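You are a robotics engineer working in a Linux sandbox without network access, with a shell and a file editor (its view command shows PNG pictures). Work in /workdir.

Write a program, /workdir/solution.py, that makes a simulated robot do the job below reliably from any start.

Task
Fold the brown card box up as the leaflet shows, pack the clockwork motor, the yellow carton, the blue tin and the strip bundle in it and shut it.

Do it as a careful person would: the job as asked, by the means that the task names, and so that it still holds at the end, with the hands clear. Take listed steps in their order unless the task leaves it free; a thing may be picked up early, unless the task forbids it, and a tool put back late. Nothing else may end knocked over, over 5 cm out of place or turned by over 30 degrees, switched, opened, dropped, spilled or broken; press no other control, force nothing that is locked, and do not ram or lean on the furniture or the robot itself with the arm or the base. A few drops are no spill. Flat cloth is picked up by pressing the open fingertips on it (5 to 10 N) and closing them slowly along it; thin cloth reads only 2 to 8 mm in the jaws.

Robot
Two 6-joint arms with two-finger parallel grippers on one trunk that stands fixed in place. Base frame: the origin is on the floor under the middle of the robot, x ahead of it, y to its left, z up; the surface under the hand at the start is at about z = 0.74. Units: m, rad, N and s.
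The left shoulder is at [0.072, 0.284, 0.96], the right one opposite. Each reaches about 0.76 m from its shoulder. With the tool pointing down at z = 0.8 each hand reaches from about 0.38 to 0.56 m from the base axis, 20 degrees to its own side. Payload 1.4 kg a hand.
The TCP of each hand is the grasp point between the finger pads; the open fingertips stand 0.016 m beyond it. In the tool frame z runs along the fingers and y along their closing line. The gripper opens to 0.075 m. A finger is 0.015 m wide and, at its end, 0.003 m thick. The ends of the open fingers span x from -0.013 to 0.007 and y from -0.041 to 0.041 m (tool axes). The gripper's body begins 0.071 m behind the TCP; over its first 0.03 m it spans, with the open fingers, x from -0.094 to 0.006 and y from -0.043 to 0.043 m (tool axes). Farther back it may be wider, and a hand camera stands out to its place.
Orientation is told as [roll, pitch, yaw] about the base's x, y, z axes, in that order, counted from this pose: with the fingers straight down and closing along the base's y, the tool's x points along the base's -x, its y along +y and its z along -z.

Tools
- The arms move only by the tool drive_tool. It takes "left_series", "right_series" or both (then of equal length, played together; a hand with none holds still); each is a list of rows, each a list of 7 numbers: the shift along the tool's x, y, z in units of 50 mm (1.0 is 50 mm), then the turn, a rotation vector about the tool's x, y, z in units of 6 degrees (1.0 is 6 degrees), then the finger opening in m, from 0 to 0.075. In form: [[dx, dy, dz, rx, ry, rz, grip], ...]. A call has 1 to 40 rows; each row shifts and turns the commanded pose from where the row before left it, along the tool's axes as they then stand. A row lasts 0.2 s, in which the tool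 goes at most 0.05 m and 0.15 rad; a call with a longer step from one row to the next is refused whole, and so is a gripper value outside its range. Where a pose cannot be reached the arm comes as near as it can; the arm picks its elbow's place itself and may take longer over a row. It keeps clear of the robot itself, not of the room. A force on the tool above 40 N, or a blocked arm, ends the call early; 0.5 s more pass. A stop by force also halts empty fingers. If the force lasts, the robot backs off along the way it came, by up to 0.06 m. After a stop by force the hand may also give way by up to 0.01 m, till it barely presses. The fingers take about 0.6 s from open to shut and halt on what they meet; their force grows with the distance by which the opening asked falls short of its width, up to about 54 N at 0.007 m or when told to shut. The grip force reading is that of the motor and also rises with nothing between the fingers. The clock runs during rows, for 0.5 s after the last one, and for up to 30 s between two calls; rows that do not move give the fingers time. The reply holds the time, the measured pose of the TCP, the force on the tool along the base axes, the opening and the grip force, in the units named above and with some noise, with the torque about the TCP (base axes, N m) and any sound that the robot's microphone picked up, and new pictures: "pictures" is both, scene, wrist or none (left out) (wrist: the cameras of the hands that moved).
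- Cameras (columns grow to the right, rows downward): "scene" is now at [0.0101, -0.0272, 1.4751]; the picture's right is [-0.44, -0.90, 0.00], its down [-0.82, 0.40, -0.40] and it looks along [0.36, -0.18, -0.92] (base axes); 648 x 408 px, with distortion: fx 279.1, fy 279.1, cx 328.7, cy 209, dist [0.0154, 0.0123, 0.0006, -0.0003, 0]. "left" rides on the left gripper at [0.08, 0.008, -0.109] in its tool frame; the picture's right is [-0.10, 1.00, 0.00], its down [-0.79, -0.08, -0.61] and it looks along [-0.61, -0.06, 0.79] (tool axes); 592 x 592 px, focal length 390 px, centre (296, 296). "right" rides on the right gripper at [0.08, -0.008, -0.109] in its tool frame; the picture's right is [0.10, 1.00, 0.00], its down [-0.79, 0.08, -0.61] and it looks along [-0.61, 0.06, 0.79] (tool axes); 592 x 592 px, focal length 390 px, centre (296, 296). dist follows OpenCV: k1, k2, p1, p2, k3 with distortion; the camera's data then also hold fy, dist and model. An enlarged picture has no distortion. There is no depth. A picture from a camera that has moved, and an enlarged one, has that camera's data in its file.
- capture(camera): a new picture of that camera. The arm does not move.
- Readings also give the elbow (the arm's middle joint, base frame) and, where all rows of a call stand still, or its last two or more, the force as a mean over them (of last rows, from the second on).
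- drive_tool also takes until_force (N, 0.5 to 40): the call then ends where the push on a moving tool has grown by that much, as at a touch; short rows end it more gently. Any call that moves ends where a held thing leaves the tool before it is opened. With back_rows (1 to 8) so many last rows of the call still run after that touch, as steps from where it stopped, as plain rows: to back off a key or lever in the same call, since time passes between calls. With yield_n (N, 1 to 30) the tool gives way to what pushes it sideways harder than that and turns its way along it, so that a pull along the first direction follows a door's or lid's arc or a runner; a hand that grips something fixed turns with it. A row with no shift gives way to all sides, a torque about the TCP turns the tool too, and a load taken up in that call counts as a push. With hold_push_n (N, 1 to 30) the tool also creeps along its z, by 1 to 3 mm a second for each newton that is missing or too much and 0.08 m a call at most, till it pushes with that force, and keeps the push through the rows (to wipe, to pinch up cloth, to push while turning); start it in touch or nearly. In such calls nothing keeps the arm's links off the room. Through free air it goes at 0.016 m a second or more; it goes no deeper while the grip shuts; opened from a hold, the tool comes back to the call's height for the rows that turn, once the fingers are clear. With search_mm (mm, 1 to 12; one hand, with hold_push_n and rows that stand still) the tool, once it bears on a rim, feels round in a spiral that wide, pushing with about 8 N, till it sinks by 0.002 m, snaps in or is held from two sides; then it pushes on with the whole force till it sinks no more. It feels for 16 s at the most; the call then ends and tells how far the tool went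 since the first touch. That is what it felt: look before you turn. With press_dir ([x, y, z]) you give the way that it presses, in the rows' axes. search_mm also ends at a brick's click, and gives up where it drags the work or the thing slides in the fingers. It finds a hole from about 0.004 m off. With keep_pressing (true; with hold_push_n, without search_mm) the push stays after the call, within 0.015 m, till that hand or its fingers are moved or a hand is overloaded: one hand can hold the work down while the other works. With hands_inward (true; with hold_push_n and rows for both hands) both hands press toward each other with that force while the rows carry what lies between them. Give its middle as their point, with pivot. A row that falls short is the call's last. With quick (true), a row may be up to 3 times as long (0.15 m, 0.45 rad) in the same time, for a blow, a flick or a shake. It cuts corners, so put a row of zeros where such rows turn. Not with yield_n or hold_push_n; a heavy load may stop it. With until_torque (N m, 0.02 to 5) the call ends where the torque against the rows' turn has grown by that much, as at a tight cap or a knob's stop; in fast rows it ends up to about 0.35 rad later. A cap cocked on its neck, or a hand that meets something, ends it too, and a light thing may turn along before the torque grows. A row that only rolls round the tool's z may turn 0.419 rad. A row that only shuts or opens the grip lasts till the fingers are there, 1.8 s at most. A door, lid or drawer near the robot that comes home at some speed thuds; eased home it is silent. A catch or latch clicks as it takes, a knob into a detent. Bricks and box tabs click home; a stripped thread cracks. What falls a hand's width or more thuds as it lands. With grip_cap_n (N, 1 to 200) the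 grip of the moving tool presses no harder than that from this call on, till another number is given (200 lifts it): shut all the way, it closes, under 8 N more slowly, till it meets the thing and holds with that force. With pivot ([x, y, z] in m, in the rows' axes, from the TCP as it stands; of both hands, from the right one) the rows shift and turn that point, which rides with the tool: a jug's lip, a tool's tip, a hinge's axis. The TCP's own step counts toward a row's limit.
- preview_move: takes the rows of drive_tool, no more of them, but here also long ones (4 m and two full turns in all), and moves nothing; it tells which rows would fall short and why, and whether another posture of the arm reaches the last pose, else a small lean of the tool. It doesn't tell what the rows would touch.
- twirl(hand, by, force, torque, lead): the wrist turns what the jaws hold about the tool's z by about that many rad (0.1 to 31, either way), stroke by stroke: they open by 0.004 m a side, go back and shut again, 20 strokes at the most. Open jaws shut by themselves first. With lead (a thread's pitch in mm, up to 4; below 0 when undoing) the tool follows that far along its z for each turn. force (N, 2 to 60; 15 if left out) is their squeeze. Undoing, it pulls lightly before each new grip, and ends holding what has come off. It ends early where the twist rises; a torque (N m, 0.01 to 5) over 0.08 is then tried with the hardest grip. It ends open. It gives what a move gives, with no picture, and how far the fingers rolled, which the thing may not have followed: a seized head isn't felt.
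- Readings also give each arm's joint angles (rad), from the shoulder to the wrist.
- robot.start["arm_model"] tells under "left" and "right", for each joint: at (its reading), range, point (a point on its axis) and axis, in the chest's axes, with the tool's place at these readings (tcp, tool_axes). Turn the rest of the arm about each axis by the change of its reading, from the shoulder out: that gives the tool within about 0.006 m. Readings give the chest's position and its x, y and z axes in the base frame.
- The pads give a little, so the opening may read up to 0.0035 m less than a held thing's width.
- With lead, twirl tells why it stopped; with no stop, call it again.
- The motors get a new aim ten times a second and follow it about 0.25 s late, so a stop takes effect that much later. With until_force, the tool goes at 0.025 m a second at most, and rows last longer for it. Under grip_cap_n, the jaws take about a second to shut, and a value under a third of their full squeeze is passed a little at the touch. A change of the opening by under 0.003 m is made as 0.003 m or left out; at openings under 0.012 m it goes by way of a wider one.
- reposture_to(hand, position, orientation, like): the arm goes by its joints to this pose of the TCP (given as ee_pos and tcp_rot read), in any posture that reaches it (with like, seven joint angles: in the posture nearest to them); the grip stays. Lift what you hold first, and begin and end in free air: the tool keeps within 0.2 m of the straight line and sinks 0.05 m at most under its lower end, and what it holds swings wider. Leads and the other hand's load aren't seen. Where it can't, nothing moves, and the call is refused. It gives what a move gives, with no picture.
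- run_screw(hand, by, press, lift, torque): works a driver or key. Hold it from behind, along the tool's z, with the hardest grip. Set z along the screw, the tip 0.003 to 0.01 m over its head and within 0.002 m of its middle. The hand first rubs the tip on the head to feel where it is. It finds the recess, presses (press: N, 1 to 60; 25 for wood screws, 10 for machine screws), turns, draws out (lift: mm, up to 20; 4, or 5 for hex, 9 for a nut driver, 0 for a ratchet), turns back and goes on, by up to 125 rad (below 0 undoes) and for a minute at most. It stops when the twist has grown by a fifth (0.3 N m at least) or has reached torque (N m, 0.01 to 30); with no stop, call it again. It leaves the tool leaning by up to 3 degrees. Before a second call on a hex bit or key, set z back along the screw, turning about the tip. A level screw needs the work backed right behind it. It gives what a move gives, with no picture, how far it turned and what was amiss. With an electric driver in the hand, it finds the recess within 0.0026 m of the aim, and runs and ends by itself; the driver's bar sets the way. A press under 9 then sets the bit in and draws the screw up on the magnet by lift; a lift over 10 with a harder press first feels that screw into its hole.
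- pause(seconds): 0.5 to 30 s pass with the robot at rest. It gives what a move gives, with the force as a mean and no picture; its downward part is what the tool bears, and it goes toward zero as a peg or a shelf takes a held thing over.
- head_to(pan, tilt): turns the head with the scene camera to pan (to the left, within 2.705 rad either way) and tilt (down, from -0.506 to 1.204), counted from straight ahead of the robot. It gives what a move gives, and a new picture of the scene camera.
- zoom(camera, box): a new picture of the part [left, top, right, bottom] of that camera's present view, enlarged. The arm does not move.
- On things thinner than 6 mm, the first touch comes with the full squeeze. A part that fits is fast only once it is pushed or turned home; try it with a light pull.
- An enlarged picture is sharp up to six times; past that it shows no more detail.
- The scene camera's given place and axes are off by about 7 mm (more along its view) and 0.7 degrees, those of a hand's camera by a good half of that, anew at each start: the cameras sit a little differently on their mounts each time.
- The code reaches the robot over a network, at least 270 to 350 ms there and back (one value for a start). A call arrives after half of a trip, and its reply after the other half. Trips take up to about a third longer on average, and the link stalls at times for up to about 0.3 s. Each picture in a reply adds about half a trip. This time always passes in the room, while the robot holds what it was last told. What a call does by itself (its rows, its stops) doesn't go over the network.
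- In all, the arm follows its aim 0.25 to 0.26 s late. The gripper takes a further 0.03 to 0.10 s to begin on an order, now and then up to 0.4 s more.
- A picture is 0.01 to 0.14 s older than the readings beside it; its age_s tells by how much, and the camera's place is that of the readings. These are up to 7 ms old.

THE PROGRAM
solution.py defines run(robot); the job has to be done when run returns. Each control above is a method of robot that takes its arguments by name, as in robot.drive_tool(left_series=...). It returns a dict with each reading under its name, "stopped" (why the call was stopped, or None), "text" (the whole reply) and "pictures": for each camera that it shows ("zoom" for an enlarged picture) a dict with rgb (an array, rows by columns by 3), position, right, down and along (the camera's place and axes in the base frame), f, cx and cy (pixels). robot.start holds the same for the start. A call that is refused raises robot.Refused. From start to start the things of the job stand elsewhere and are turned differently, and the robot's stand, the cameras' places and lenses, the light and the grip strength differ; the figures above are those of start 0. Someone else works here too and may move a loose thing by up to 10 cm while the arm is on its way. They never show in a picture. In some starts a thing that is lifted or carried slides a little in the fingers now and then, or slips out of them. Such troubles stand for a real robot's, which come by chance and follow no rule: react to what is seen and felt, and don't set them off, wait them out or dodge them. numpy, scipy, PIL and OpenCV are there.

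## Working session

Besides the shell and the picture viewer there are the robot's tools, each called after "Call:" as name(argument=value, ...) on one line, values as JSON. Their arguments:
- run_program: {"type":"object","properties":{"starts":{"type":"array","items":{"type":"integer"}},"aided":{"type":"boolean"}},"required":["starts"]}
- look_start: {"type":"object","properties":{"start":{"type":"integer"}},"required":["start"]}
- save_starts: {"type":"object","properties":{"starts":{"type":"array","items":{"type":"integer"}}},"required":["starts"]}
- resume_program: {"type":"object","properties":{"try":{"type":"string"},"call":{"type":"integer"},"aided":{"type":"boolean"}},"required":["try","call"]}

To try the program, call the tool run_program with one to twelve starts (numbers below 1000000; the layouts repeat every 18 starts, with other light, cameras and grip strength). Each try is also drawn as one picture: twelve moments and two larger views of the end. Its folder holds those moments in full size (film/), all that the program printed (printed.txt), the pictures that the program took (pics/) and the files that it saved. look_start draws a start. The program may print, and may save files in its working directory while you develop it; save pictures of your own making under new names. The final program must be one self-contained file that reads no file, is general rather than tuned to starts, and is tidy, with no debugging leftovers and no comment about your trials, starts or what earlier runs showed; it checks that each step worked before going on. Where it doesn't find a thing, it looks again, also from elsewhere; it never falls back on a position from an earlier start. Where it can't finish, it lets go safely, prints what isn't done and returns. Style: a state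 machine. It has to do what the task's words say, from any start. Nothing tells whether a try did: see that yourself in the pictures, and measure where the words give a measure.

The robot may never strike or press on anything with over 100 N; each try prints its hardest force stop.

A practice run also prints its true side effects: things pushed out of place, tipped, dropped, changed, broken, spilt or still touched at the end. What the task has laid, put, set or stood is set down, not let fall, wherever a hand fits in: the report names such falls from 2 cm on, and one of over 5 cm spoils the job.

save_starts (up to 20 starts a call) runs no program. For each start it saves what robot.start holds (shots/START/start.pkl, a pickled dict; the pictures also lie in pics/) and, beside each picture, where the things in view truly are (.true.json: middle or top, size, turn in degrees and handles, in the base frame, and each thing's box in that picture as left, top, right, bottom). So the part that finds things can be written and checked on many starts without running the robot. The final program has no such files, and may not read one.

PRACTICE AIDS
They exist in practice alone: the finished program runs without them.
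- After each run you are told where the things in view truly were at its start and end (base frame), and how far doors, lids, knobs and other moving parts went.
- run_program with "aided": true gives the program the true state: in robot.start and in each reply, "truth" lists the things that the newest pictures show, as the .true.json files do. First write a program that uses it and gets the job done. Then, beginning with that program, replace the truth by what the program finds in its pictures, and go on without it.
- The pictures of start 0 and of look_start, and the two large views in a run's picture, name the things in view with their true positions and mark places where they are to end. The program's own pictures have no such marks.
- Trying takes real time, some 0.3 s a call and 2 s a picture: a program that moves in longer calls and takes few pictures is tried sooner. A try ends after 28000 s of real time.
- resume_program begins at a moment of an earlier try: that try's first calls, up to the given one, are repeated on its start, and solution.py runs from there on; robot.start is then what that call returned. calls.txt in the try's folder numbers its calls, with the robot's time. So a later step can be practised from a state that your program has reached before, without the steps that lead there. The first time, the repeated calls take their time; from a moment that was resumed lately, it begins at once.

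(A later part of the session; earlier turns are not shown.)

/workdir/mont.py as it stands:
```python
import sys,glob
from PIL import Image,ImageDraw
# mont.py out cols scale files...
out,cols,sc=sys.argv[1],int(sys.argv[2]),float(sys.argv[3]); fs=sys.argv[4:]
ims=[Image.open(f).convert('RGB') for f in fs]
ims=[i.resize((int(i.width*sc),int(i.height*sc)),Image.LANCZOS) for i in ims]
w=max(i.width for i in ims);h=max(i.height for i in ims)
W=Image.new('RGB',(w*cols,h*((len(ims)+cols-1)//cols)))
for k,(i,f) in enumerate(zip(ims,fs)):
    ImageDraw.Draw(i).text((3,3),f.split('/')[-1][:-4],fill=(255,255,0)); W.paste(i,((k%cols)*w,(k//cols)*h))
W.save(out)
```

View /workdir/runs/101_start126/film.png

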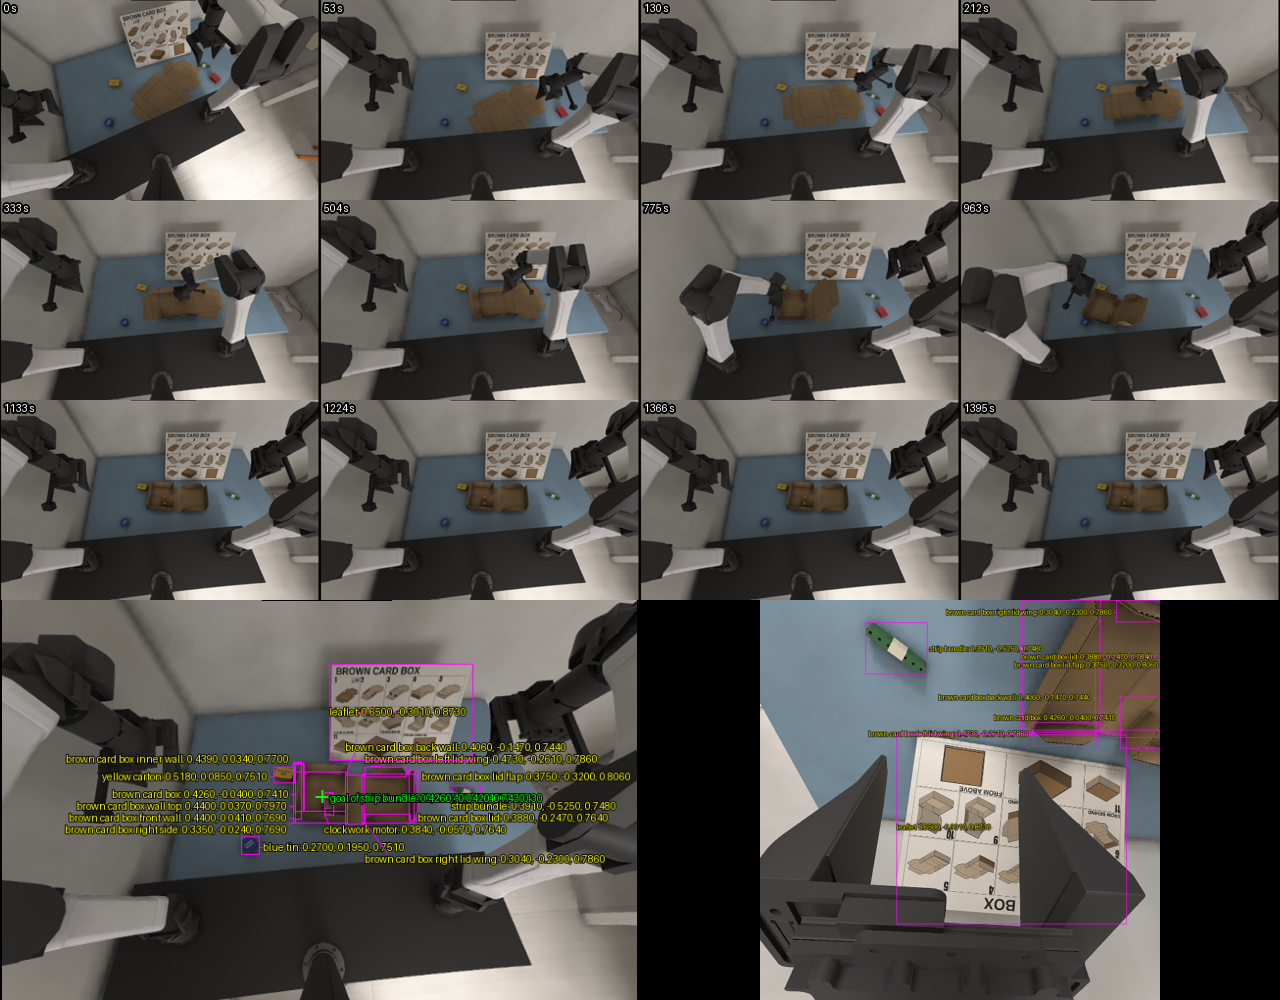

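```bash
cd /workdir && grep -n "^def \|^class " prog/7_steps.py && cat prog/3_see.py
```

```text
9:def sight_of(rig, box, margin=0):
15:def loose_creases(box):
24:def look(rig, *groups):
42:def check_unmoved(rig):
48:def looking_at(rig, hand, target, yaw, lean, pitch, distance, off_axis):
64:def on_table(rig, place):
70:def sighting(rig, view, name):
76:def note_things(rig, *views):
83:def survey(rig):
128:def table_edge(rig, box):
133:def intrusion(points, areas):
139:def awkwardness(rig, box, things):
151:def slide(rig, target):
184:def place_blank(rig, slack):
196:def hold_down(rig, hand, goal):
202:def lift_off(rig, hand):
209:def base_held(rig, strokes, ways, *shapes, brace=0.0):
225:def work_on_base(rig, strokes, ways, *shapes, brace=0.0):
230:def on_front_wall(box, pitch=15, lean=0, z=22, grip=0.0, force=FREE):
235:def grasp_front_wall(rig, pitch):
242:def release_front_wall(rig):
248:def make_room(rig, strokes, ways, shape, also=lambda box: np.inf):
288:def work_on_tray(rig, strokes, ways, shape):
307:def raise_near_side(rig):
362:def side_push(box, side, y, turns, angle, force=0.0, gap=0.0):
366:def crease_side(rig, side):
393:def right_side(rig, side):
405:def ear_strokes(box, hand, ear, spot, start, *turns, end=152):
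416:def nudge_strokes(box, hand, side, start, lean, pitch, z, press):
428:def fold_front_ear(rig, side):
443:def raise_front_wall(rig):
479:def fold_inner_wall(rig):
520:def press_tabs(rig):
544:def fold_back_ear(rig, side):
556:def tuck_ear_in(rig, side):
566:def on_flap(box, slant, back, lid, flap, grip=0.0, depth=18, push=0.0):
571:def take_flap(box, slant, depth=18):
576:def raise_back_wall(rig):
611:def wing_strokes(side, box, slant, twist, end_slope):
626:def flap_strokes(box, slant):
634:def lid_push(box, pitch, yaw, back, lid, along, lean, force=0.0, gap=0.0):
638:def lid_strokes(box, pitch, yaw):
653:def fold_wing(rig, side):
657:def fold_flap(rig):
661:def place_tray(rig):
670:def shut_lid(rig):
709:def press_lid(rig):
732:def in_tray(rig, thing):
736:def tray_room(rims):
742:def wall_room(box, goal):
749:def head_sighting(rig, name):
755:def find_thing(rig, name):
776:def grasp_of(thing, spin, pitch, lean, along, floor=0.0):
785:def widened(goal):
789:def places_in_tray(rig, size, packed):
804:def resting_place(rig, hand, size, hold, things):
816:def holds_of(size):
826:def plan_packing(rig, hand, name, thing):
855:def set_down(rig, hand, goal):
868:def close_look(rig, hand, name):
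882:def pack(rig, name):
# ---------------------------------------------------------------- pictures

LEAFLET = 0.185


class View:
    """A picture with its camera. The rows of axes are the picture's right, its down and its line of sight."""

    def __init__(self, picture, gain):
        self.rgb = np.asarray(picture['rgb'], np.float32) * np.float32(gain)
        self.position = np.array(picture['position'], float)
        self.axes = matrix(rotvec(np.array([picture[k] for k in ('right', 'down', 'along')], float)))
        self.focal = np.array([picture['f'], picture.get('fy', picture['f'])])
        self.centre = np.array([picture['cx'], picture['cy']], float)
        self.dist = picture.get('dist')
        self.size = np.array(self.rgb.shape[1::-1])

    def moved(self, change):
        view = object.__new__(View)
        view.__dict__.update(self.__dict__, position=self.position + change[:3], axes=self.axes @ matrix(change[3:6]).T)
        return view

    def project(self, points):
        local = (points - self.position) @ self.axes.T
        xy = local[..., :2] / np.maximum(local[..., 2:], 1e-3)
        if self.dist is not None:
            k1, k2, p1, p2, k3 = self.dist
            x, y = xy[..., 0], xy[..., 1]
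            r2 = x * x + y * y
            radial = 1 + r2 * (k1 + r2 * (k2 + r2 * k3))
            xy = np.stack([x * radial + 2 * p1 * x * y + p2 * (r2 + 2 * x * x), y * radial + p1 * (r2 + 2 * y * y) + 2 * p2 * x * y], -1)
        return self.centre + self.focal * xy

    def ray(self, pixel):
        return unit(np.r_[(np.asarray(pixel) - self.centre) / self.focal, 1.0] @ self.axes)

    def shows(self, pixels, margin=3):
        return ((pixels > margin) & (pixels < self.size - margin)).all(-1)

    def sample(self, pixels):
        at = np.clip(pixels - 0.5, -9, 2000).astype(np.float32)
        return cv2.remap(self.rgb, at[..., 0], at[..., 1], cv2.INTER_LINEAR)


def white_balance(camera, picture):
    """Gains that turn grey things grey: the walls and arms for the head camera, the gripper's body for a hand's."""
    rgb = np.asarray(picture['rgb'], float)
    pixels = rgb.reshape(-1, 3)
    bright = pixels.sum(1) > np.percentile(pixels.sum(1), 75)
    grey = np.median(pixels[bright], 0) if camera == 'scene' else rgb[510:, 130:460].mean((0, 1))
    return grey.mean() / grey


def warmth(rgb):
    """About 0.16 on the brown card, 0 on the robot and -0.1 on the table."""
    return (rgb[..., 0] - rgb[..., 2]) / (rgb.sum(-1) + 10)


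def is_card(rgb):
    red, green, blue = np.moveaxis(rgb, -1, 0)
    return (warmth(rgb) > 0.09) & (warmth(rgb) < 0.27) & (green > blue + 0.25 * (red - blue)) & (green < red + 3)


def is_table(rgb):
    red, green, blue = np.moveaxis(rgb, -1, 0)
    return (warmth(rgb) < -0.045) & (green > red + 0.3 * (blue - red))


def table_grid(cell, x_range=(0.05, 0.85), y_range=(-0.75, 0.7), height=0.0):
    x, y = np.meshgrid(np.arange(*x_range, cell), np.arange(*y_range, cell), indexing='ij')
    return np.stack([x, y, np.full_like(x, TABLE + height)], -1)


def find_blank(view, cell=0.006):
    """The flat blank's place, roughly, by laying its outline over the table seen from above."""
    grid = table_grid(cell, (-0.3, 1.15), (-0.8, 0.8))
    rgb = view.sample(view.project(grid))
    evidence = is_card(rgb).astype(np.float32) - (warmth(rgb) < -0.04)
    half = int(0.37 / cell)
    best = (0.0, None)
    for yaw in range(0, 360, 3):
        mask = np.zeros((2 * half + 1,) * 2, np.uint8)
        for panel in PANELS.values():
            corners = np.array(panel[3]) @ turn(Z, yaw)[:2, :2].T / 1000 / cell + half
            cv2.fillPoly(mask, [np.round(corners[:, ::-1] * 16).astype(np.int32)], 1, shift=4)
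        pattern = 2.0 * mask - cv2.dilate(mask, np.ones((7, 7), np.uint8))
        score = cv2.matchTemplate(evidence, pattern.astype(np.float32), cv2.TM_CCORR) / mask.sum()
        i, j = np.unravel_index(score.argmax(), score.shape)
        if score[i, j] > best[0]:
            best = (score[i, j], Box(*grid[i + half, j + half, :2], yaw))
    return best[1] if best[0] > 0.55 else None


def blank_outline(box):
    points = np.vstack([EDGES[name][0] for name in PANELS])
    normals = np.vstack([EDGES[name][1] for name in PANELS])
    free = ~np.any([inside(panel[3], points + 4 * normals) for panel in PANELS.values()], 0)
    return box.on('base', np.c_[points[free], np.full(free.sum(), CARD)]), np.c_[normals[free], np.zeros(free.sum())] @ box.R.T


def image_normals(view, points, outward, tangent):
    pixels = view.project(points)
    along = view.project(points + 0.001 * tangent) - pixels
    normals = along[:, ::-1] * [1, -1] / (np.linalg.norm(along, axis=1, keepdims=True) + 1e-9)
    return pixels, normals * np.sign(((view.project(points + 0.001 * outward) - pixels) * normals).sum(1, keepdims=True))


def card_rim(view, pixels, normals, reach):
    """Along each normal, the place where card gives way to table, and whether there is one."""
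    steps = np.arange(-reach - 4, reach + 10.1, 0.5)
    rgb = view.sample(pixels[:, None] + normals[:, None] * steps[:, None])
    warm = warmth(rgb)
    fall = -ndimage.gaussian_filter1d(rgb[..., 0] - rgb[..., 2], 1.5, axis=1, order=1)
    fits = (np.roll(warm, 6, 1) > 0.09) & (np.min([np.roll(warm, -k, 1) for k in (6, 10, 14, 19)], 0) < -0.035)
    score = np.where(fits & (np.abs(steps) <= reach), fall, 0)
    rows, k = np.arange(len(pixels)), np.clip(score.argmax(1), 1, len(steps) - 2)
    before, peak, after = fall[rows, k - 1], fall[rows, k], fall[rows, k + 1]
    offset = steps[k] + 0.5 * np.clip((before - after) / (2 * (before - 2 * peak + after) - 1e-9), -1, 1)
    return pixels + normals * offset[:, None], (score[rows, k] > 1.5) & view.shows(pixels)


def locate_camera(view, box, reaches, spread):
    """Shift and turn of the camera that lay the flat blank's outline on the picture, with their weight matrix."""
    points, outward = blank_outline(box)
    change = np.zeros(6)
    for reach in reaches:
        pixels, normals = image_normals(view.moved(change), points, outward, np.cross(Z, outward))
        rim, found = card_rim(view, pixels, normals, reach)
        if found.sum() < 40:
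            return None

        def misfit(x):
            return np.r_[((view.moved(x).project(points[found]) - rim[found]) * normals[found]).sum(1), x / spread]

        fit = least_squares(misfit, change, loss='cauchy', f_scale=max(reach / 5, 0.6), x_scale=0.002, max_nfev=12)
        change = fit.x
    if np.percentile(np.abs(fit.fun), 70) > 0.8:
        return None
    return change, fit.jac[:-6].T @ fit.jac[:-6]


def table_extent(view, cell=0.002):
    """The table's near edge (x) and its left end (y). An edge that the robot's own plate hides counts as lying under it."""
    grid = table_grid(cell, y_range=(-0.9, 0.9))
    blue = cv2.morphologyEx(is_table(view.sample(view.project(grid))).astype(np.uint8), cv2.MORPH_OPEN, np.ones((7, 7), np.uint8))
    labels, _ = ndimage.label(blue)
    seen = (np.bincount(labels.ravel()) > 1500)[labels] & (labels > 0)
    middle = seen[:, np.abs(grid[0, :, 1] + 0.05) < 0.35]
    first = np.percentile(grid[middle.argmax(0)[middle.any(0)], 0, 0], 20)
    return (1.028 * first if first > 0.207 else 0.15), np.percentile(grid[seen][:, 1], 99.9)


def find_leaflet(view, hidden, cell=0.005):
    """The middle of the leaflet's foot and its yaw: table before it and on both flanks, paper beyond it."""
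    grid = table_grid(cell, (0.3, 1.0), (-0.8, 0.7))
    pixels = view.project(grid)
    rgb = view.sample(pixels)
    covered = cv2.remap(hidden.astype(np.uint8), *np.moveaxis(pixels, -1, 0).astype(np.float32), cv2.INTER_NEAREST) > 0
    evidence = np.where(is_table(rgb), 1, np.where(is_card(rgb) | covered, 0, -1)).astype(np.float32)
    offsets = np.stack(np.meshgrid(np.arange(-20, 21), np.arange(-52, 53), indexing='ij'), -1) * cell
    best = (-np.inf, None)
    for yaw in np.arange(-18, 18.1, 1.5):
        beyond, along = np.moveaxis(offsets @ turn(Z, yaw)[:2, :2], -1, 0)
        flank = (np.abs(along) > LEAFLET + 0.015) & (np.abs(along) < LEAFLET + 0.06) & (beyond > 0)
        pattern = (np.abs(beyond) < 0.022) * (3.0 * flank - np.clip(beyond / cell, -1, 1) * (np.abs(along) < LEAFLET))
        score = cv2.matchTemplate(evidence, pattern.astype(np.float32), cv2.TM_CCORR)
        i, j = np.unravel_index(score.argmax(), score.shape)
        if score[i, j] > best[0]:
            best = (score[i, j], Box(*grid[i + 20, j + 52, :2], yaw))
    return best[1]


# ---------------------------------------------------------------- the things to pack

SIZES = {'clockwork motor': (64, 42, 22), 'yellow carton': (62, 42, 22), 'blue tin': (47, 47, 22), 'strip bundle': (89, 13, 17)}
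COLOURED_FROM = {'blue tin': 16, 'strip bundle': 5}


def colour_of(name, rgb):
    red, green, blue = np.moveaxis(rgb / (rgb.sum(-1, keepdims=True) + 10), -1, 0)
    return {'clockwork motor': (red > 0.42) & (green < 0.275),
            'yellow carton': (blue < 0.175) & (green > 0.33),
            'blue tin': (blue > 0.415) & (red < 0.235) & (green < 0.31),
            'strip bundle': (green > red + 0.07) & (green > blue + 0.05)}[name]


def corners_of(size):
    """A thing's corners round the middle of its foot (mm). One that is as wide as long is round."""
    length, width, height = size
    if length == width:
        rim = [(length / 2 * np.cos(a), length / 2 * np.sin(a)) for a in np.arange(16) * np.pi / 8]
    else:
        rim = mirrored([(length / 2, -width / 2), (length / 2, width / 2)])
    return np.array([(x, y, z) for x, y in rim for z in (0, height)])


def rim_of(size):
    """Points round the edge of a thing's top (mm)."""
    top = corners_of(size)[1::2]
    return np.vstack([top + t * (np.roll(top, 1, 0) - top) for t in np.arange(0, 1, len(top) / 48)])


class Thing(Box):
    """Where a thing lies, and its length, width and height as it lies there (mm)."""

    def __init__(self, size, x, y, yaw):
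        super().__init__(x, y, yaw)
        self.size = size

    def rim(self, scale=1):
        return self.on('base', rim_of(self.size) * (scale, scale, 1))

    def distance(self, points):
        """How far points lie outside its outline (mm); below zero inside."""
        rounding = self.size[0] / 2 * (self.size[0] == self.size[1])
        beyond = np.abs(self.local(points)[..., :2]) - np.divide(self.size[:2], 2) + rounding
        return np.linalg.norm(beyond.clip(0), axis=-1) + beyond.max(-1).clip(max=0) - rounding


def silhouette(view, points, corner, shape):
    mask = np.zeros(shape, np.uint8)
    pixels = np.clip(np.round((view.project(points) - corner - 0.5) * 16), -1e5, 1e5).astype(np.int32)
    return cv2.fillConvexPoly(mask, cv2.convexHull(pixels), 1, shift=4)


def spot_thing(view, name, plausible):
    """The largest patch of a thing's colour that lies at a plausible place: that place, and the patch's pixels."""
    scale = view.focal[0] / (view.position[2] - TABLE) / 1000
    mask = colour_of(name, cv2.GaussianBlur(view.rgb, (0, 0), 0.6 + 0.4 * scale)).astype(np.uint8)
    mask = cv2.morphologyEx(mask, cv2.MORPH_OPEN, np.ones((2 + int(1.5 * scale),) * 2, np.uint8))
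    labels, count = ndimage.label(cv2.dilate(mask, np.ones((int(36 * scale) + 1,) * 2, np.uint8)))
    labels *= mask
    areas = np.bincount(labels.ravel(), minlength=count + 1)[1:]
    for label in np.argsort(-areas)[:5]:
        pixels = np.argwhere(labels == label + 1)[:, ::-1]
        ray = view.ray(pixels.mean(0) + 0.5)
        distance = (TABLE + SIZES[name][2] / 1500 - view.position[2]) / min(ray[2], -0.05)
        place = view.position + distance * ray
        if areas[label] * (1000 * distance / view.focal[0]) ** 2 > 0.1 * np.prod(SIZES[name][:2]) and plausible(place):
            return place, pixels
    return None


def screens(box, eye, place):
    """The corners of the box's panels that have the eye on one side and the place on the other."""
    for name, panel in PANELS.items():
        R, shift = box.frame(name)
        if np.prod(([eye, place] - shift) @ R[:, 2]) < 0:
            yield box.on(name, panel[3] @ np.eye(2, 3))


def measure_thing(view, name, sizes, plausible, box):
    """A thing, with the one of the sizes that suits best, and the share of its outline that is in view; or None."""
    found = spot_thing(view, name, plausible)
    if found is None:
        return None
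    place, pixels = found
    margin = int(0.05 * view.focal[0] / np.linalg.norm(place - view.position)) + 4
    low, high = np.maximum(pixels.min(0) - margin, 0), pixels.max(0) + margin
    rgb = view.rgb[low[1]:high[1], low[0]:high[0]]
    patch = cv2.fillConvexPoly(np.zeros(rgb.shape[:2], np.uint8), cv2.convexHull((pixels - low).astype(np.int32)), 1)
    screened = np.any([silhouette(view, corners, low, patch.shape) for corners in screens(box, view.position, place)], 0)
    fill = np.where(patch, 1.0, np.where(screened, 0.0, np.where(is_table(rgb) | is_card(rgb), -1.0, -0.3)))

    def fit(size):
        corners = corners_of(size)
        corners[::2, 2] = COLOURED_FROM.get(name, 0)

        def cover(pose):
            return silhouette(view, Box(*pose).on('base', corners), low, patch.shape)

        def score(pose):
            return float((cover(pose) * fill).sum())

        pose = max((np.r_[place[:2], yaw] for yaw in range(0, 180, 12)), key=score)
        for step in (6, 3, 1.5, 0.7):
            ways = np.diag([0.001, 0.001, 1.0]) @ turn(Z, -pose[2]) * step
            while (better := max([pose, *(pose + ways), *(pose - ways)], key=score)) is not pose:
                pose = better
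        whole = cv2.contourArea(cv2.convexHull(view.project(Box(*pose).on('base', corners)).astype(np.float32)))
        return score(pose), Thing(size, *pose), float((cover(pose) * patch).sum()) / (whole + 1)

    return max(map(fit, sizes), key=lambda result: result[0])[1:]
```

```bash
cd /workdir && sed -n 1,82p prog/7_steps.py; sed -n 728,908p prog/7_steps.py; ls runs/101_start126/pics | tail -60
```

```text
# ---------------------------------------------------------------- looking

SIDE_RANGE, EAR_RANGE, INNER_RANGE, WING_RANGE, FLAP_RANGE = (60, 89), (-44, 102), (-5, 105), (-10, 110), (-20, 100)
FRONT_RANGES, LID_RANGES = {'front': (0, 92), 'top': (0, 95)}, {'back': (0, 92), 'lid': (-6, 92)}
SURVEY = ((90, 70, 0, 10, 0.23, 32), (110, 90, 30, 0, 0.3, 20), (100, 45, 20, 20, 0.33, 20), (90, 0, 25, 10, 0.3, 20),
          (120, 10, -5, 20, 0.28, 20), (30, 30, 10, 10, 0.23, 32))


def sight_of(rig, box, margin=0):
    corners = [box.at(x, y, z) for x in (-155 - margin, 155 + margin) for y in (-205 - margin, 340 + margin) for z in (0, 60)]
    view = rig.close_view(np.vstack([corners, card_points(box)]), 3)
    return Sight(view, rig.hidden(view), rig.leaflet)


def loose_creases(box):
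    """The creases that can still move, in groups that are measured together, with their ranges."""
    groups = [LID_RANGES, {'flap': FLAP_RANGE}]
    for side in ('near', 'far'):
        groups += [{side + ' wing': WING_RANGE}, {side + ' back ear': EAR_RANGE}]
        groups += [{side: (0, 89)}, {side + ' front ear': EAR_RANGE}] * int(box.angles['front'] < 80)
    return groups + [FRONT_RANGES, {'inner': INNER_RANGE}] * int(box.angles['front'] < 80)


def look(rig, *groups):
    """Measures the box's pose and the given creases. If that does not explain the picture, it looks round wider and at all creases."""
    sight = sight_of(rig, rig.box)
    box = sight.fit(rig.box, groups)
    if sight.misfit(box) > 0.06:
        moved = sight_of(rig, rig.box, 130).search(rig.box)
        other = sight_of(rig, moved, 15)
        moved = other.fit(moved, groups)
        if other.misfit(moved) < sight.misfit(box):
            sight, box = other, moved
    if sight.misfit(box) > 0.06:
        box = min(box, sight.fit(box, loose_creases(box)), key=sight.misfit)
    if sight.misfit(box) > 0.25:
        raise Failed('the box cannot be made out')
    rig.box, rig.misfit = box, sight.misfit(box)
    return box.angles


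def check_unmoved(rig):
    sight = sight_of(rig, rig.box)
    if sight.misfit(rig.box) > 0.1 + rig.misfit:
        raise Failed('the box has moved')


def looking_at(rig, hand, target, yaw, lean, pitch, distance, off_axis):
    """A pose near the one given from which the hand's camera has target this far off the fingers' direction, or None."""
    c, s = cos_sin(off_axis)
    other = links(rig, other_hand(hand), [rig.arms[other_hand(hand)].goal])

    def goal(*change):
        R = attitude(AHEAD, hand, *np.add((lean, pitch, yaw), change))
        return Goal(target - R @ ([0.08, 0, -0.125] + distance * np.array([-s, 0, c])), R, OPEN)

    def space(*change):
        return min(room(rig, hand, [goal(*change)], other, raised_card(rig.box)), goal(*change).p[2] - TABLE - 0.04)

    change = choose(space, (0, 10, -10, 20), (0, 10, -10, 20, -20, 30, -30), (0, 20, -20, 40, -40))
    return goal(*change) if space(*change) > 0.008 else None


def on_table(rig, place):
    beyond, along, _ = rig.leaflet.local(place) / 1000
    on_leaflet = beyond > 0.02 and abs(along) < LEAFLET + 0.5 * beyond
    return not on_leaflet and rig.edge - 0.02 < place[0] < 0.85 and -0.8 < place[1] < rig.wall + 0.05


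def sighting(rig, view, name):
    """A thing seen from afar, taken to lie as it did when last seen."""
    size = rig.things[name].size if name in rig.things else SIZES[name]
    return measure_thing(view, name, [size], partial(on_table, rig), rig.box)


def note_things(rig, *views):
    for name in SIZES:
        found = [sighting(rig, view, name) for view in views]
        if any(found):
            rig.things[name] = max(filter(None, found), key=lambda result: result[1])[0]


MIDDLE = np.array([0, 1])
SPOTS = np.mgrid[18:56:3, 18:56:3].reshape(2, -1).T


def in_tray(rig, thing):
    return bool((np.abs(rig.box.local(thing.origin)[:2]) < (85, 75)).all())


def tray_room(rims):
    """The room (mm) that outlines in the tray leave to its ears and to where the wings and the flap come down."""
    x, y = rims[..., 0], rims[..., 1]
    return np.min([np.interp(y, (-62, -48, 44, 62), (86, 80, 80, 86)) - np.abs(x), y + 64, 70 - y], 0).min(-1)


def wall_room(box, goal):
    """The room (m) that fingers reaching into the tray have to its walls."""
    blades = BLADE / 1000 + np.sign(BLADE) * Y * goal.grip / 2
    x, y, z = box.local(goal.p + blades @ goal.R.T).T
    return np.maximum(z - 56, np.minimum(88 - np.abs(x), 74 - np.abs(y))).min() / 1000


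def head_sighting(rig, name):
    found = spot_thing(rig.wide_view(), name, partial(on_table, rig))
    view = found and rig.close_view([found[0] + (x, y, 0) for x in (-0.08, 0.08) for y in (-0.08, 0.08)])
    return found and sighting(rig, view, name)


def find_thing(rig, name):
    """Looks for a thing with the head camera, then again with each arm elsewhere, then with the hands' cameras."""
    found = head_sighting(rig, name)
    for hand in HANDS:
        if not found:
            travel(rig, hand, Goal((0.33, 0.06 * SIDE[hand], 1.03), attitude(AHEAD, hand, 0, 15, 0), OPEN))
            found = head_sighting(rig, name)
            park(rig, hand)
    for hand in HANDS:
        for x, y in ((0.3, 0.45), (0.3, 0.2), (0.45, 0.1), (0.6, 0.2), (0.55, 0.5)):
            goal = not found and looking_at(rig, hand, np.array([x, SIDE[hand] * y, TABLE]), 20, 10, 0, 0.38, 42)
            if goal:
                travel(rig, hand, goal)
                found = sighting(rig, rig.arms[hand].true_view(rig.hand_view(hand)), name)
        park(rig, hand)
    if not found:
        raise Failed(f'the {name} is not to be seen')
    rig.things[name] = found[0]
    return found[0]


def grasp_of(thing, spin, pitch, lean, along, floor=0.0):
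    """A goal for the jaws round a thing, opened 5 mm a side."""
    length, width, height = thing.size
    R = thing.R @ turn(Z, spin) @ turn(Y, pitch) @ turn(X, lean) @ DOWN
    tip = 3 + 7 * abs(cos_sin(pitch)[1]) + 0.3 * max(abs(lean) - 8, 0)
    p = thing.at(along, 0, floor + height / 2) + R[:, 2] * (height / 2 - tip) / 1000 / -R[2, 2] + 0.003 * R[:, 0]
    return Goal(p, R, min(((length if spin % 180 == 90 else width) + 10) / 1000, OPEN))


def widened(goal):
    return goal.but(grip=min(goal.grip + 0.022, OPEN))


def places_in_tray(rig, size, packed):
    """Places for a thing in the free quarters of the tray, with the room to spare (m). Only the last thing may overstep its quarter."""
    taken = [tuple(np.sign(rig.box.local(thing.origin)[:2] - MIDDLE)) for thing in packed]
    for corner in [corner for corner in CORNERS if corner not in taken]:
        spots = MIDDLE + corner * SPOTS
        for yaw in range(0, 360, 10):
            rims = spots[:, None] + (rim_of(size) @ turn(Z, yaw).T)[:, :2]
            gaps = [thing.distance(rig.box.on('base', rims @ np.eye(2, 3))).min(1) - 1 for thing in packed]
            if len(packed) < len(SIZES) - 1:
                gaps.append(((rims - MIDDLE) * corner).min((1, 2)) + 1)
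            spare = np.min([tray_room(rims), *gaps], 0).clip(max=10)
            best = (spare - 0.01 * SPOTS.sum(1)).argmax()
            yield Thing(size, *rig.box.at(*spots[best], 0)[:2], rig.box.pose[2] + yaw), spare[best] / 1000


def resting_place(rig, hand, size, hold, things):
    """A bare spot of the table in easy reach."""
    avoid = np.vstack([things, card_points(rig.box)])

    def space(x, y, yaw):
        goal = widened(grasp_of(Thing(size, x, y, yaw), *hold))
        return min(room(rig, hand, with_approach(goal), avoid=avoid, load=0.065), x - rig.edge - 0.05, rig.wall - 0.07 - y)

    aside = SIDE[hand] * np.array([0.4, 0.34, 0.46, 0.28, 0.52, 0.22])
    return Thing(size, *choose(space, (0.38, 0.33, 0.43, 0.28, 0.48), aside, range(0, 360, 45)))


def holds_of(size):
    """Ways to hold a thing: spin, pitch, lean and place along it, each with what it costs in sureness."""
    length, width, _ = size
    shifts = (0, length / 2 - 22, 22 - length / 2)
    grips = [(spin, 0, 0) for spin in range(0, 360, 30)] if length == width else [(spin, k, 3e-4 * abs(k)) for spin in (0, 180) for k in shifts]
    grips += [(spin, 0, 0.008) for spin in (90, 270) if width < length < 66]
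    return {(spin, pitch, lean, along): cost + 1e-4 * abs(pitch) + 4e-4 * abs(lean)
            for spin, along, cost in grips for pitch in range(-48, 49, 8) for lean in (0, 8, -8) + (16, -16) * (width < 20)}


def plan_packing(rig, hand, name, thing):
    """A way to hold the thing and a goal that sets it down, such that the arm has room at both. If no hold suits both
    the thing's place and the tray, the goal is on the table, where the thing can be taken anew."""
    others = {other: rig.things[other] for other in rig.things if other != name}
    things, packed = thing_points(others), [other for other in others.values() if in_tray(rig, other)]
    avoid, places = np.vstack([raised_card(rig.box), things]), list(places_in_tray(rig, thing.size, packed))

    def space(goal, enough):
        least = room(rig, hand, [goal, above(goal, 0.08)], avoid=avoid)
        return min(least, enough) - enough + 2 * min(least, 0)

    def best_in_tray(hold):
        goals = [(grasp_of(place, *hold, CARD), spare) for place, spare in places]
        return max(((space(goal, 0.007) + spare - 0.01 + 2 * min(spare, wall_room(rig.box, goal), 0), goal) for goal, spare in goals),
                   key=lambda plan: plan[0])

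    merits = {hold: space(widened(grasp_of(thing, *hold)), 0.012) - cost for hold, cost in holds_of(thing.size).items()}
    holds = sorted(merits, key=merits.get, reverse=True)[:24]
    least = max(best_in_tray((spin, 0, 0, 0))[0] for spin in (0, 180)) - 0.007
    best = merits[holds[0]] + least - 0.003, holds[0], None
    for hold in holds:
        if merits[hold] > best[0] + 0.001:
            merit, goal = best_in_tray(hold)
            if merit > least and merits[hold] + merit > best[0]:
                best = merits[hold] + merit, hold, goal
    _, hold, goal = best
    return hold, goal or grasp_of(resting_place(rig, hand, thing.size, hold, things), *hold)


def set_down(rig, hand, goal):
    """Lowers what the hand holds till it stands, and only then opens."""
    shut = goal.but(grip=0.0)
    travel(rig, hand, above(shut, 0.085), load=0.035)
    rig.move({hand: [above(shut, 0.012)]}, pace=0.02, carrying=True)
    rig.move({hand: [shut.but(shift=-0.002 * Z, force=-Z)]}, pace=0.008, rest=1, carrying=True)
    if rig.arms[hand].p[2] > goal.p[2] + 0.03:
        rig.move({hand: [above(shut, 0.085)]}, carrying=True)
        raise Failed('the thing has met something on its way down')
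    rig.move({hand: [goal]}, rest=3, grip_cap_n=200)
    rig.move({hand: [above(goal, 0.09)]}, pace=0.025)


def close_look(rig, hand, name):
    """Measures a thing with the camera of the hand over it, which also shows whether it has tipped on to its edge."""
    before, (length, width, height) = rig.things[name], SIZES[name]
    sizes = [SIZES[name]] + [(length, height, width)] * (length > width > height)
    view = rig.arms[hand].true_view(rig.hand_view(hand))
    found = measure_thing(view, name, sizes, lambda spot: np.linalg.norm(spot - before.origin) < 0.15, rig.box)
    if found is None:
        raise Failed(f'the {name} is no longer there')
    x, y, yaw = found[0].pose
    turned = ((yaw - before.pose[2] + 90) % 180 - 90) * (length != width)
    rig.things[name] = thing = Thing(found[0].size, x, y, before.pose[2] + turned)
    return thing, thing.size == before.size and np.linalg.norm(thing.origin - before.origin) < 0.015 and abs(turned) < 12


def pack(rig, name):
    thing, arm = rig.things[name], rig.arms['left' if rig.things[name].origin[1] > -0.03 else 'right']
    hand = arm.hand
    for _ in range(4):
        hold, put = plan_packing(rig, hand, name, thing)
        travel(rig, hand, above(widened(grasp_of(thing, *hold)), 0.07), rest=1)
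        thing, as_expected = close_look(rig, hand, name)
        if as_expected:
            break
    take = grasp_of(thing, *hold, CARD * in_tray(rig, thing))
    rig.move({hand: [above(widened(take), 0.035), widened(take)]}, pace=0.015, rest=2)
    if arm.p[2] > take.p[2] + 0.011 + 0.002 * rig.begun['pack the ' + name]:
        raise Failed(f'the fingers do not get down beside the {name}')
    rig.move({hand: [take.but(grip=0.0)]}, rest=6, grip_cap_n=SQUEEZE[name])
    try:
        rig.move({hand: [above(take, 0.07, grip=0.0)]}, pace=0.02, carrying=True)
        if arm.opening < 0.005:
            raise Failed(f'the jaws did not get the {name}')
        set_down(rig, hand, put)
    except Failed:
        rig.move({hand: [arm.goal.but(grip=0.0)]}, rest=3)
        if arm.opening > 0.005:
            set_down(rig, hand, take)
        raise
    park(rig, hand)


531_scene.json
531_scene.png
535_scene.json
535_scene.png
539_left.json
539_left.png
541_left.json
541_left.png
545_right.json
545_right.png
547_right.json
547_right.png
549_right.json
549_right.png
551_right.json
551_right.png
563_zoom.json
563_zoom.png
564_scene.json
564_scene.png
566_scene.json
566_scene.png
570_scene.json
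570_scene.png
574_left.json
574_left.png
576_left.json
576_left.png
580_right.json
580_right.png
582_right.json
582_right.png
593_zoom.json
593_zoom.png
594_scene.json
594_scene.png
596_scene.json
596_scene.png
600_scene.json
600_scene.png
604_left.json
604_left.png
606_left.json
606_left.png
610_right.json
610_right.png
612_right.json
612_right.png
623_zoom.json
623_zoom.png
624_scene.json
624_scene.png
626_scene.json
626_scene.png
630_scene.json
630_scene.png
634_left.json
634_left.png
636_left.json
636_left.png
```

```bash
cd /workdir && ls runs/101_start126/pics | grep png | awk -F_ '$1>430' | tr '\n' ' '; grep -n "" runs/101_start126/calls.txt | sed -n 415,470p | cut -d: -f2 | tr '\n' ';'
```

```text
434_zoom.png 438_zoom.png 442_zoom.png 454_zoom.png 455_zoom.png 459_zoom.png 466_zoom.png 469_zoom.png 473_zoom.png 485_zoom.png 486_zoom.png 489_zoom.png 496_zoom.png 497_zoom.png 498_zoom.png 499_scene.png 500_zoom.png 502_right.png 511_zoom.png 512_scene.png 513_zoom.png 515_right.png 517_right.png 528_zoom.png 529_scene.png 531_scene.png 535_scene.png 539_left.png 541_left.png 545_right.png 547_right.png 549_right.png 551_right.png 563_zoom.png 564_scene.png 566_scene.png 570_scene.png 574_left.png 576_left.png 580_right.png 582_right.png 593_zoom.png 594_scene.png 596_scene.png 600_scene.png 604_left.png 606_left.png 610_right.png 612_right.png 623_zoom.png 624_scene.png 626_scene.png 630_scene.png 634_left.png 636_left.png 415 979.3 s zoom;416 983.1 s drive_tool;417 984.5 s drive_tool;418 984.9 s zoom;419 986.7 s drive_tool;420 988.5 s drive_tool;421 990.1 s drive_tool;422 990.5 s zoom;423 994.1 s drive_tool;424 995.8 s drive_tool;425 997.6 s drive_tool;426 1005.0 s drive_tool;427 1008.1 s drive_tool;428 1011.0 s drive_tool;429 1012.0 s reposture_to;430 1015.0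 s drive_tool;431 1018.1 s drive_tool;432 1019.2 s reposture_to;433 1019.5 s zoom;434 1022.0 s zoom;435 1026.9 s drive_tool;436 1028.4 s drive_tool;437 1028.7 s zoom;438 1030.3 s drive_tool;439 1032.3 s drive_tool;440 1034.4 s drive_tool;441 1036.8 s drive_tool;442 1039.7 s drive_tool;443 1040.7 s reposture_to;444 1041.0 s zoom;445 1041.7 s zoom;446 1042.3 s zoom;447 1044.4 s capture;448 1044.9 s zoom;449 1060.3 s drive_tool;450 1060.7 s capture;451 1063.3 s drive_tool;452 1067.6 s drive_tool;453 1069.5 s drive_tool;454 1071.3 s drive_tool;455 1072.6 s drive_tool;456 1074.4 s drive_tool;457 1077.2 s drive_tool;458 1078.2 s reposture_to;459 1078.6 s zoom;460 1080.4 s capture;461 1081.0 s zoom;462 1097.4 s drive_tool;463 1097.7 s capture;464 1104.0 s drive_tool;465 1104.4 s capture;466 1107.1 s drive_tool;467 1111.8 s drive_tool;468 1113.4 s drive_tool;469 1118.5 s drive_tool;470 1120.2 s drive_tool;
```

```bash
cd /workdir && P=runs/101_start126/pics; python3 mont.py /tmp/m.png 3 0.7 $P/502_right.png $P/513_zoom.png $P/515_right.png $P/528_zoom.png $P/549_right.png $P/551_right.png $P/563_zoom.png $P/564_scene.png $P/623_zoom.png
```

```text
(no output)
```

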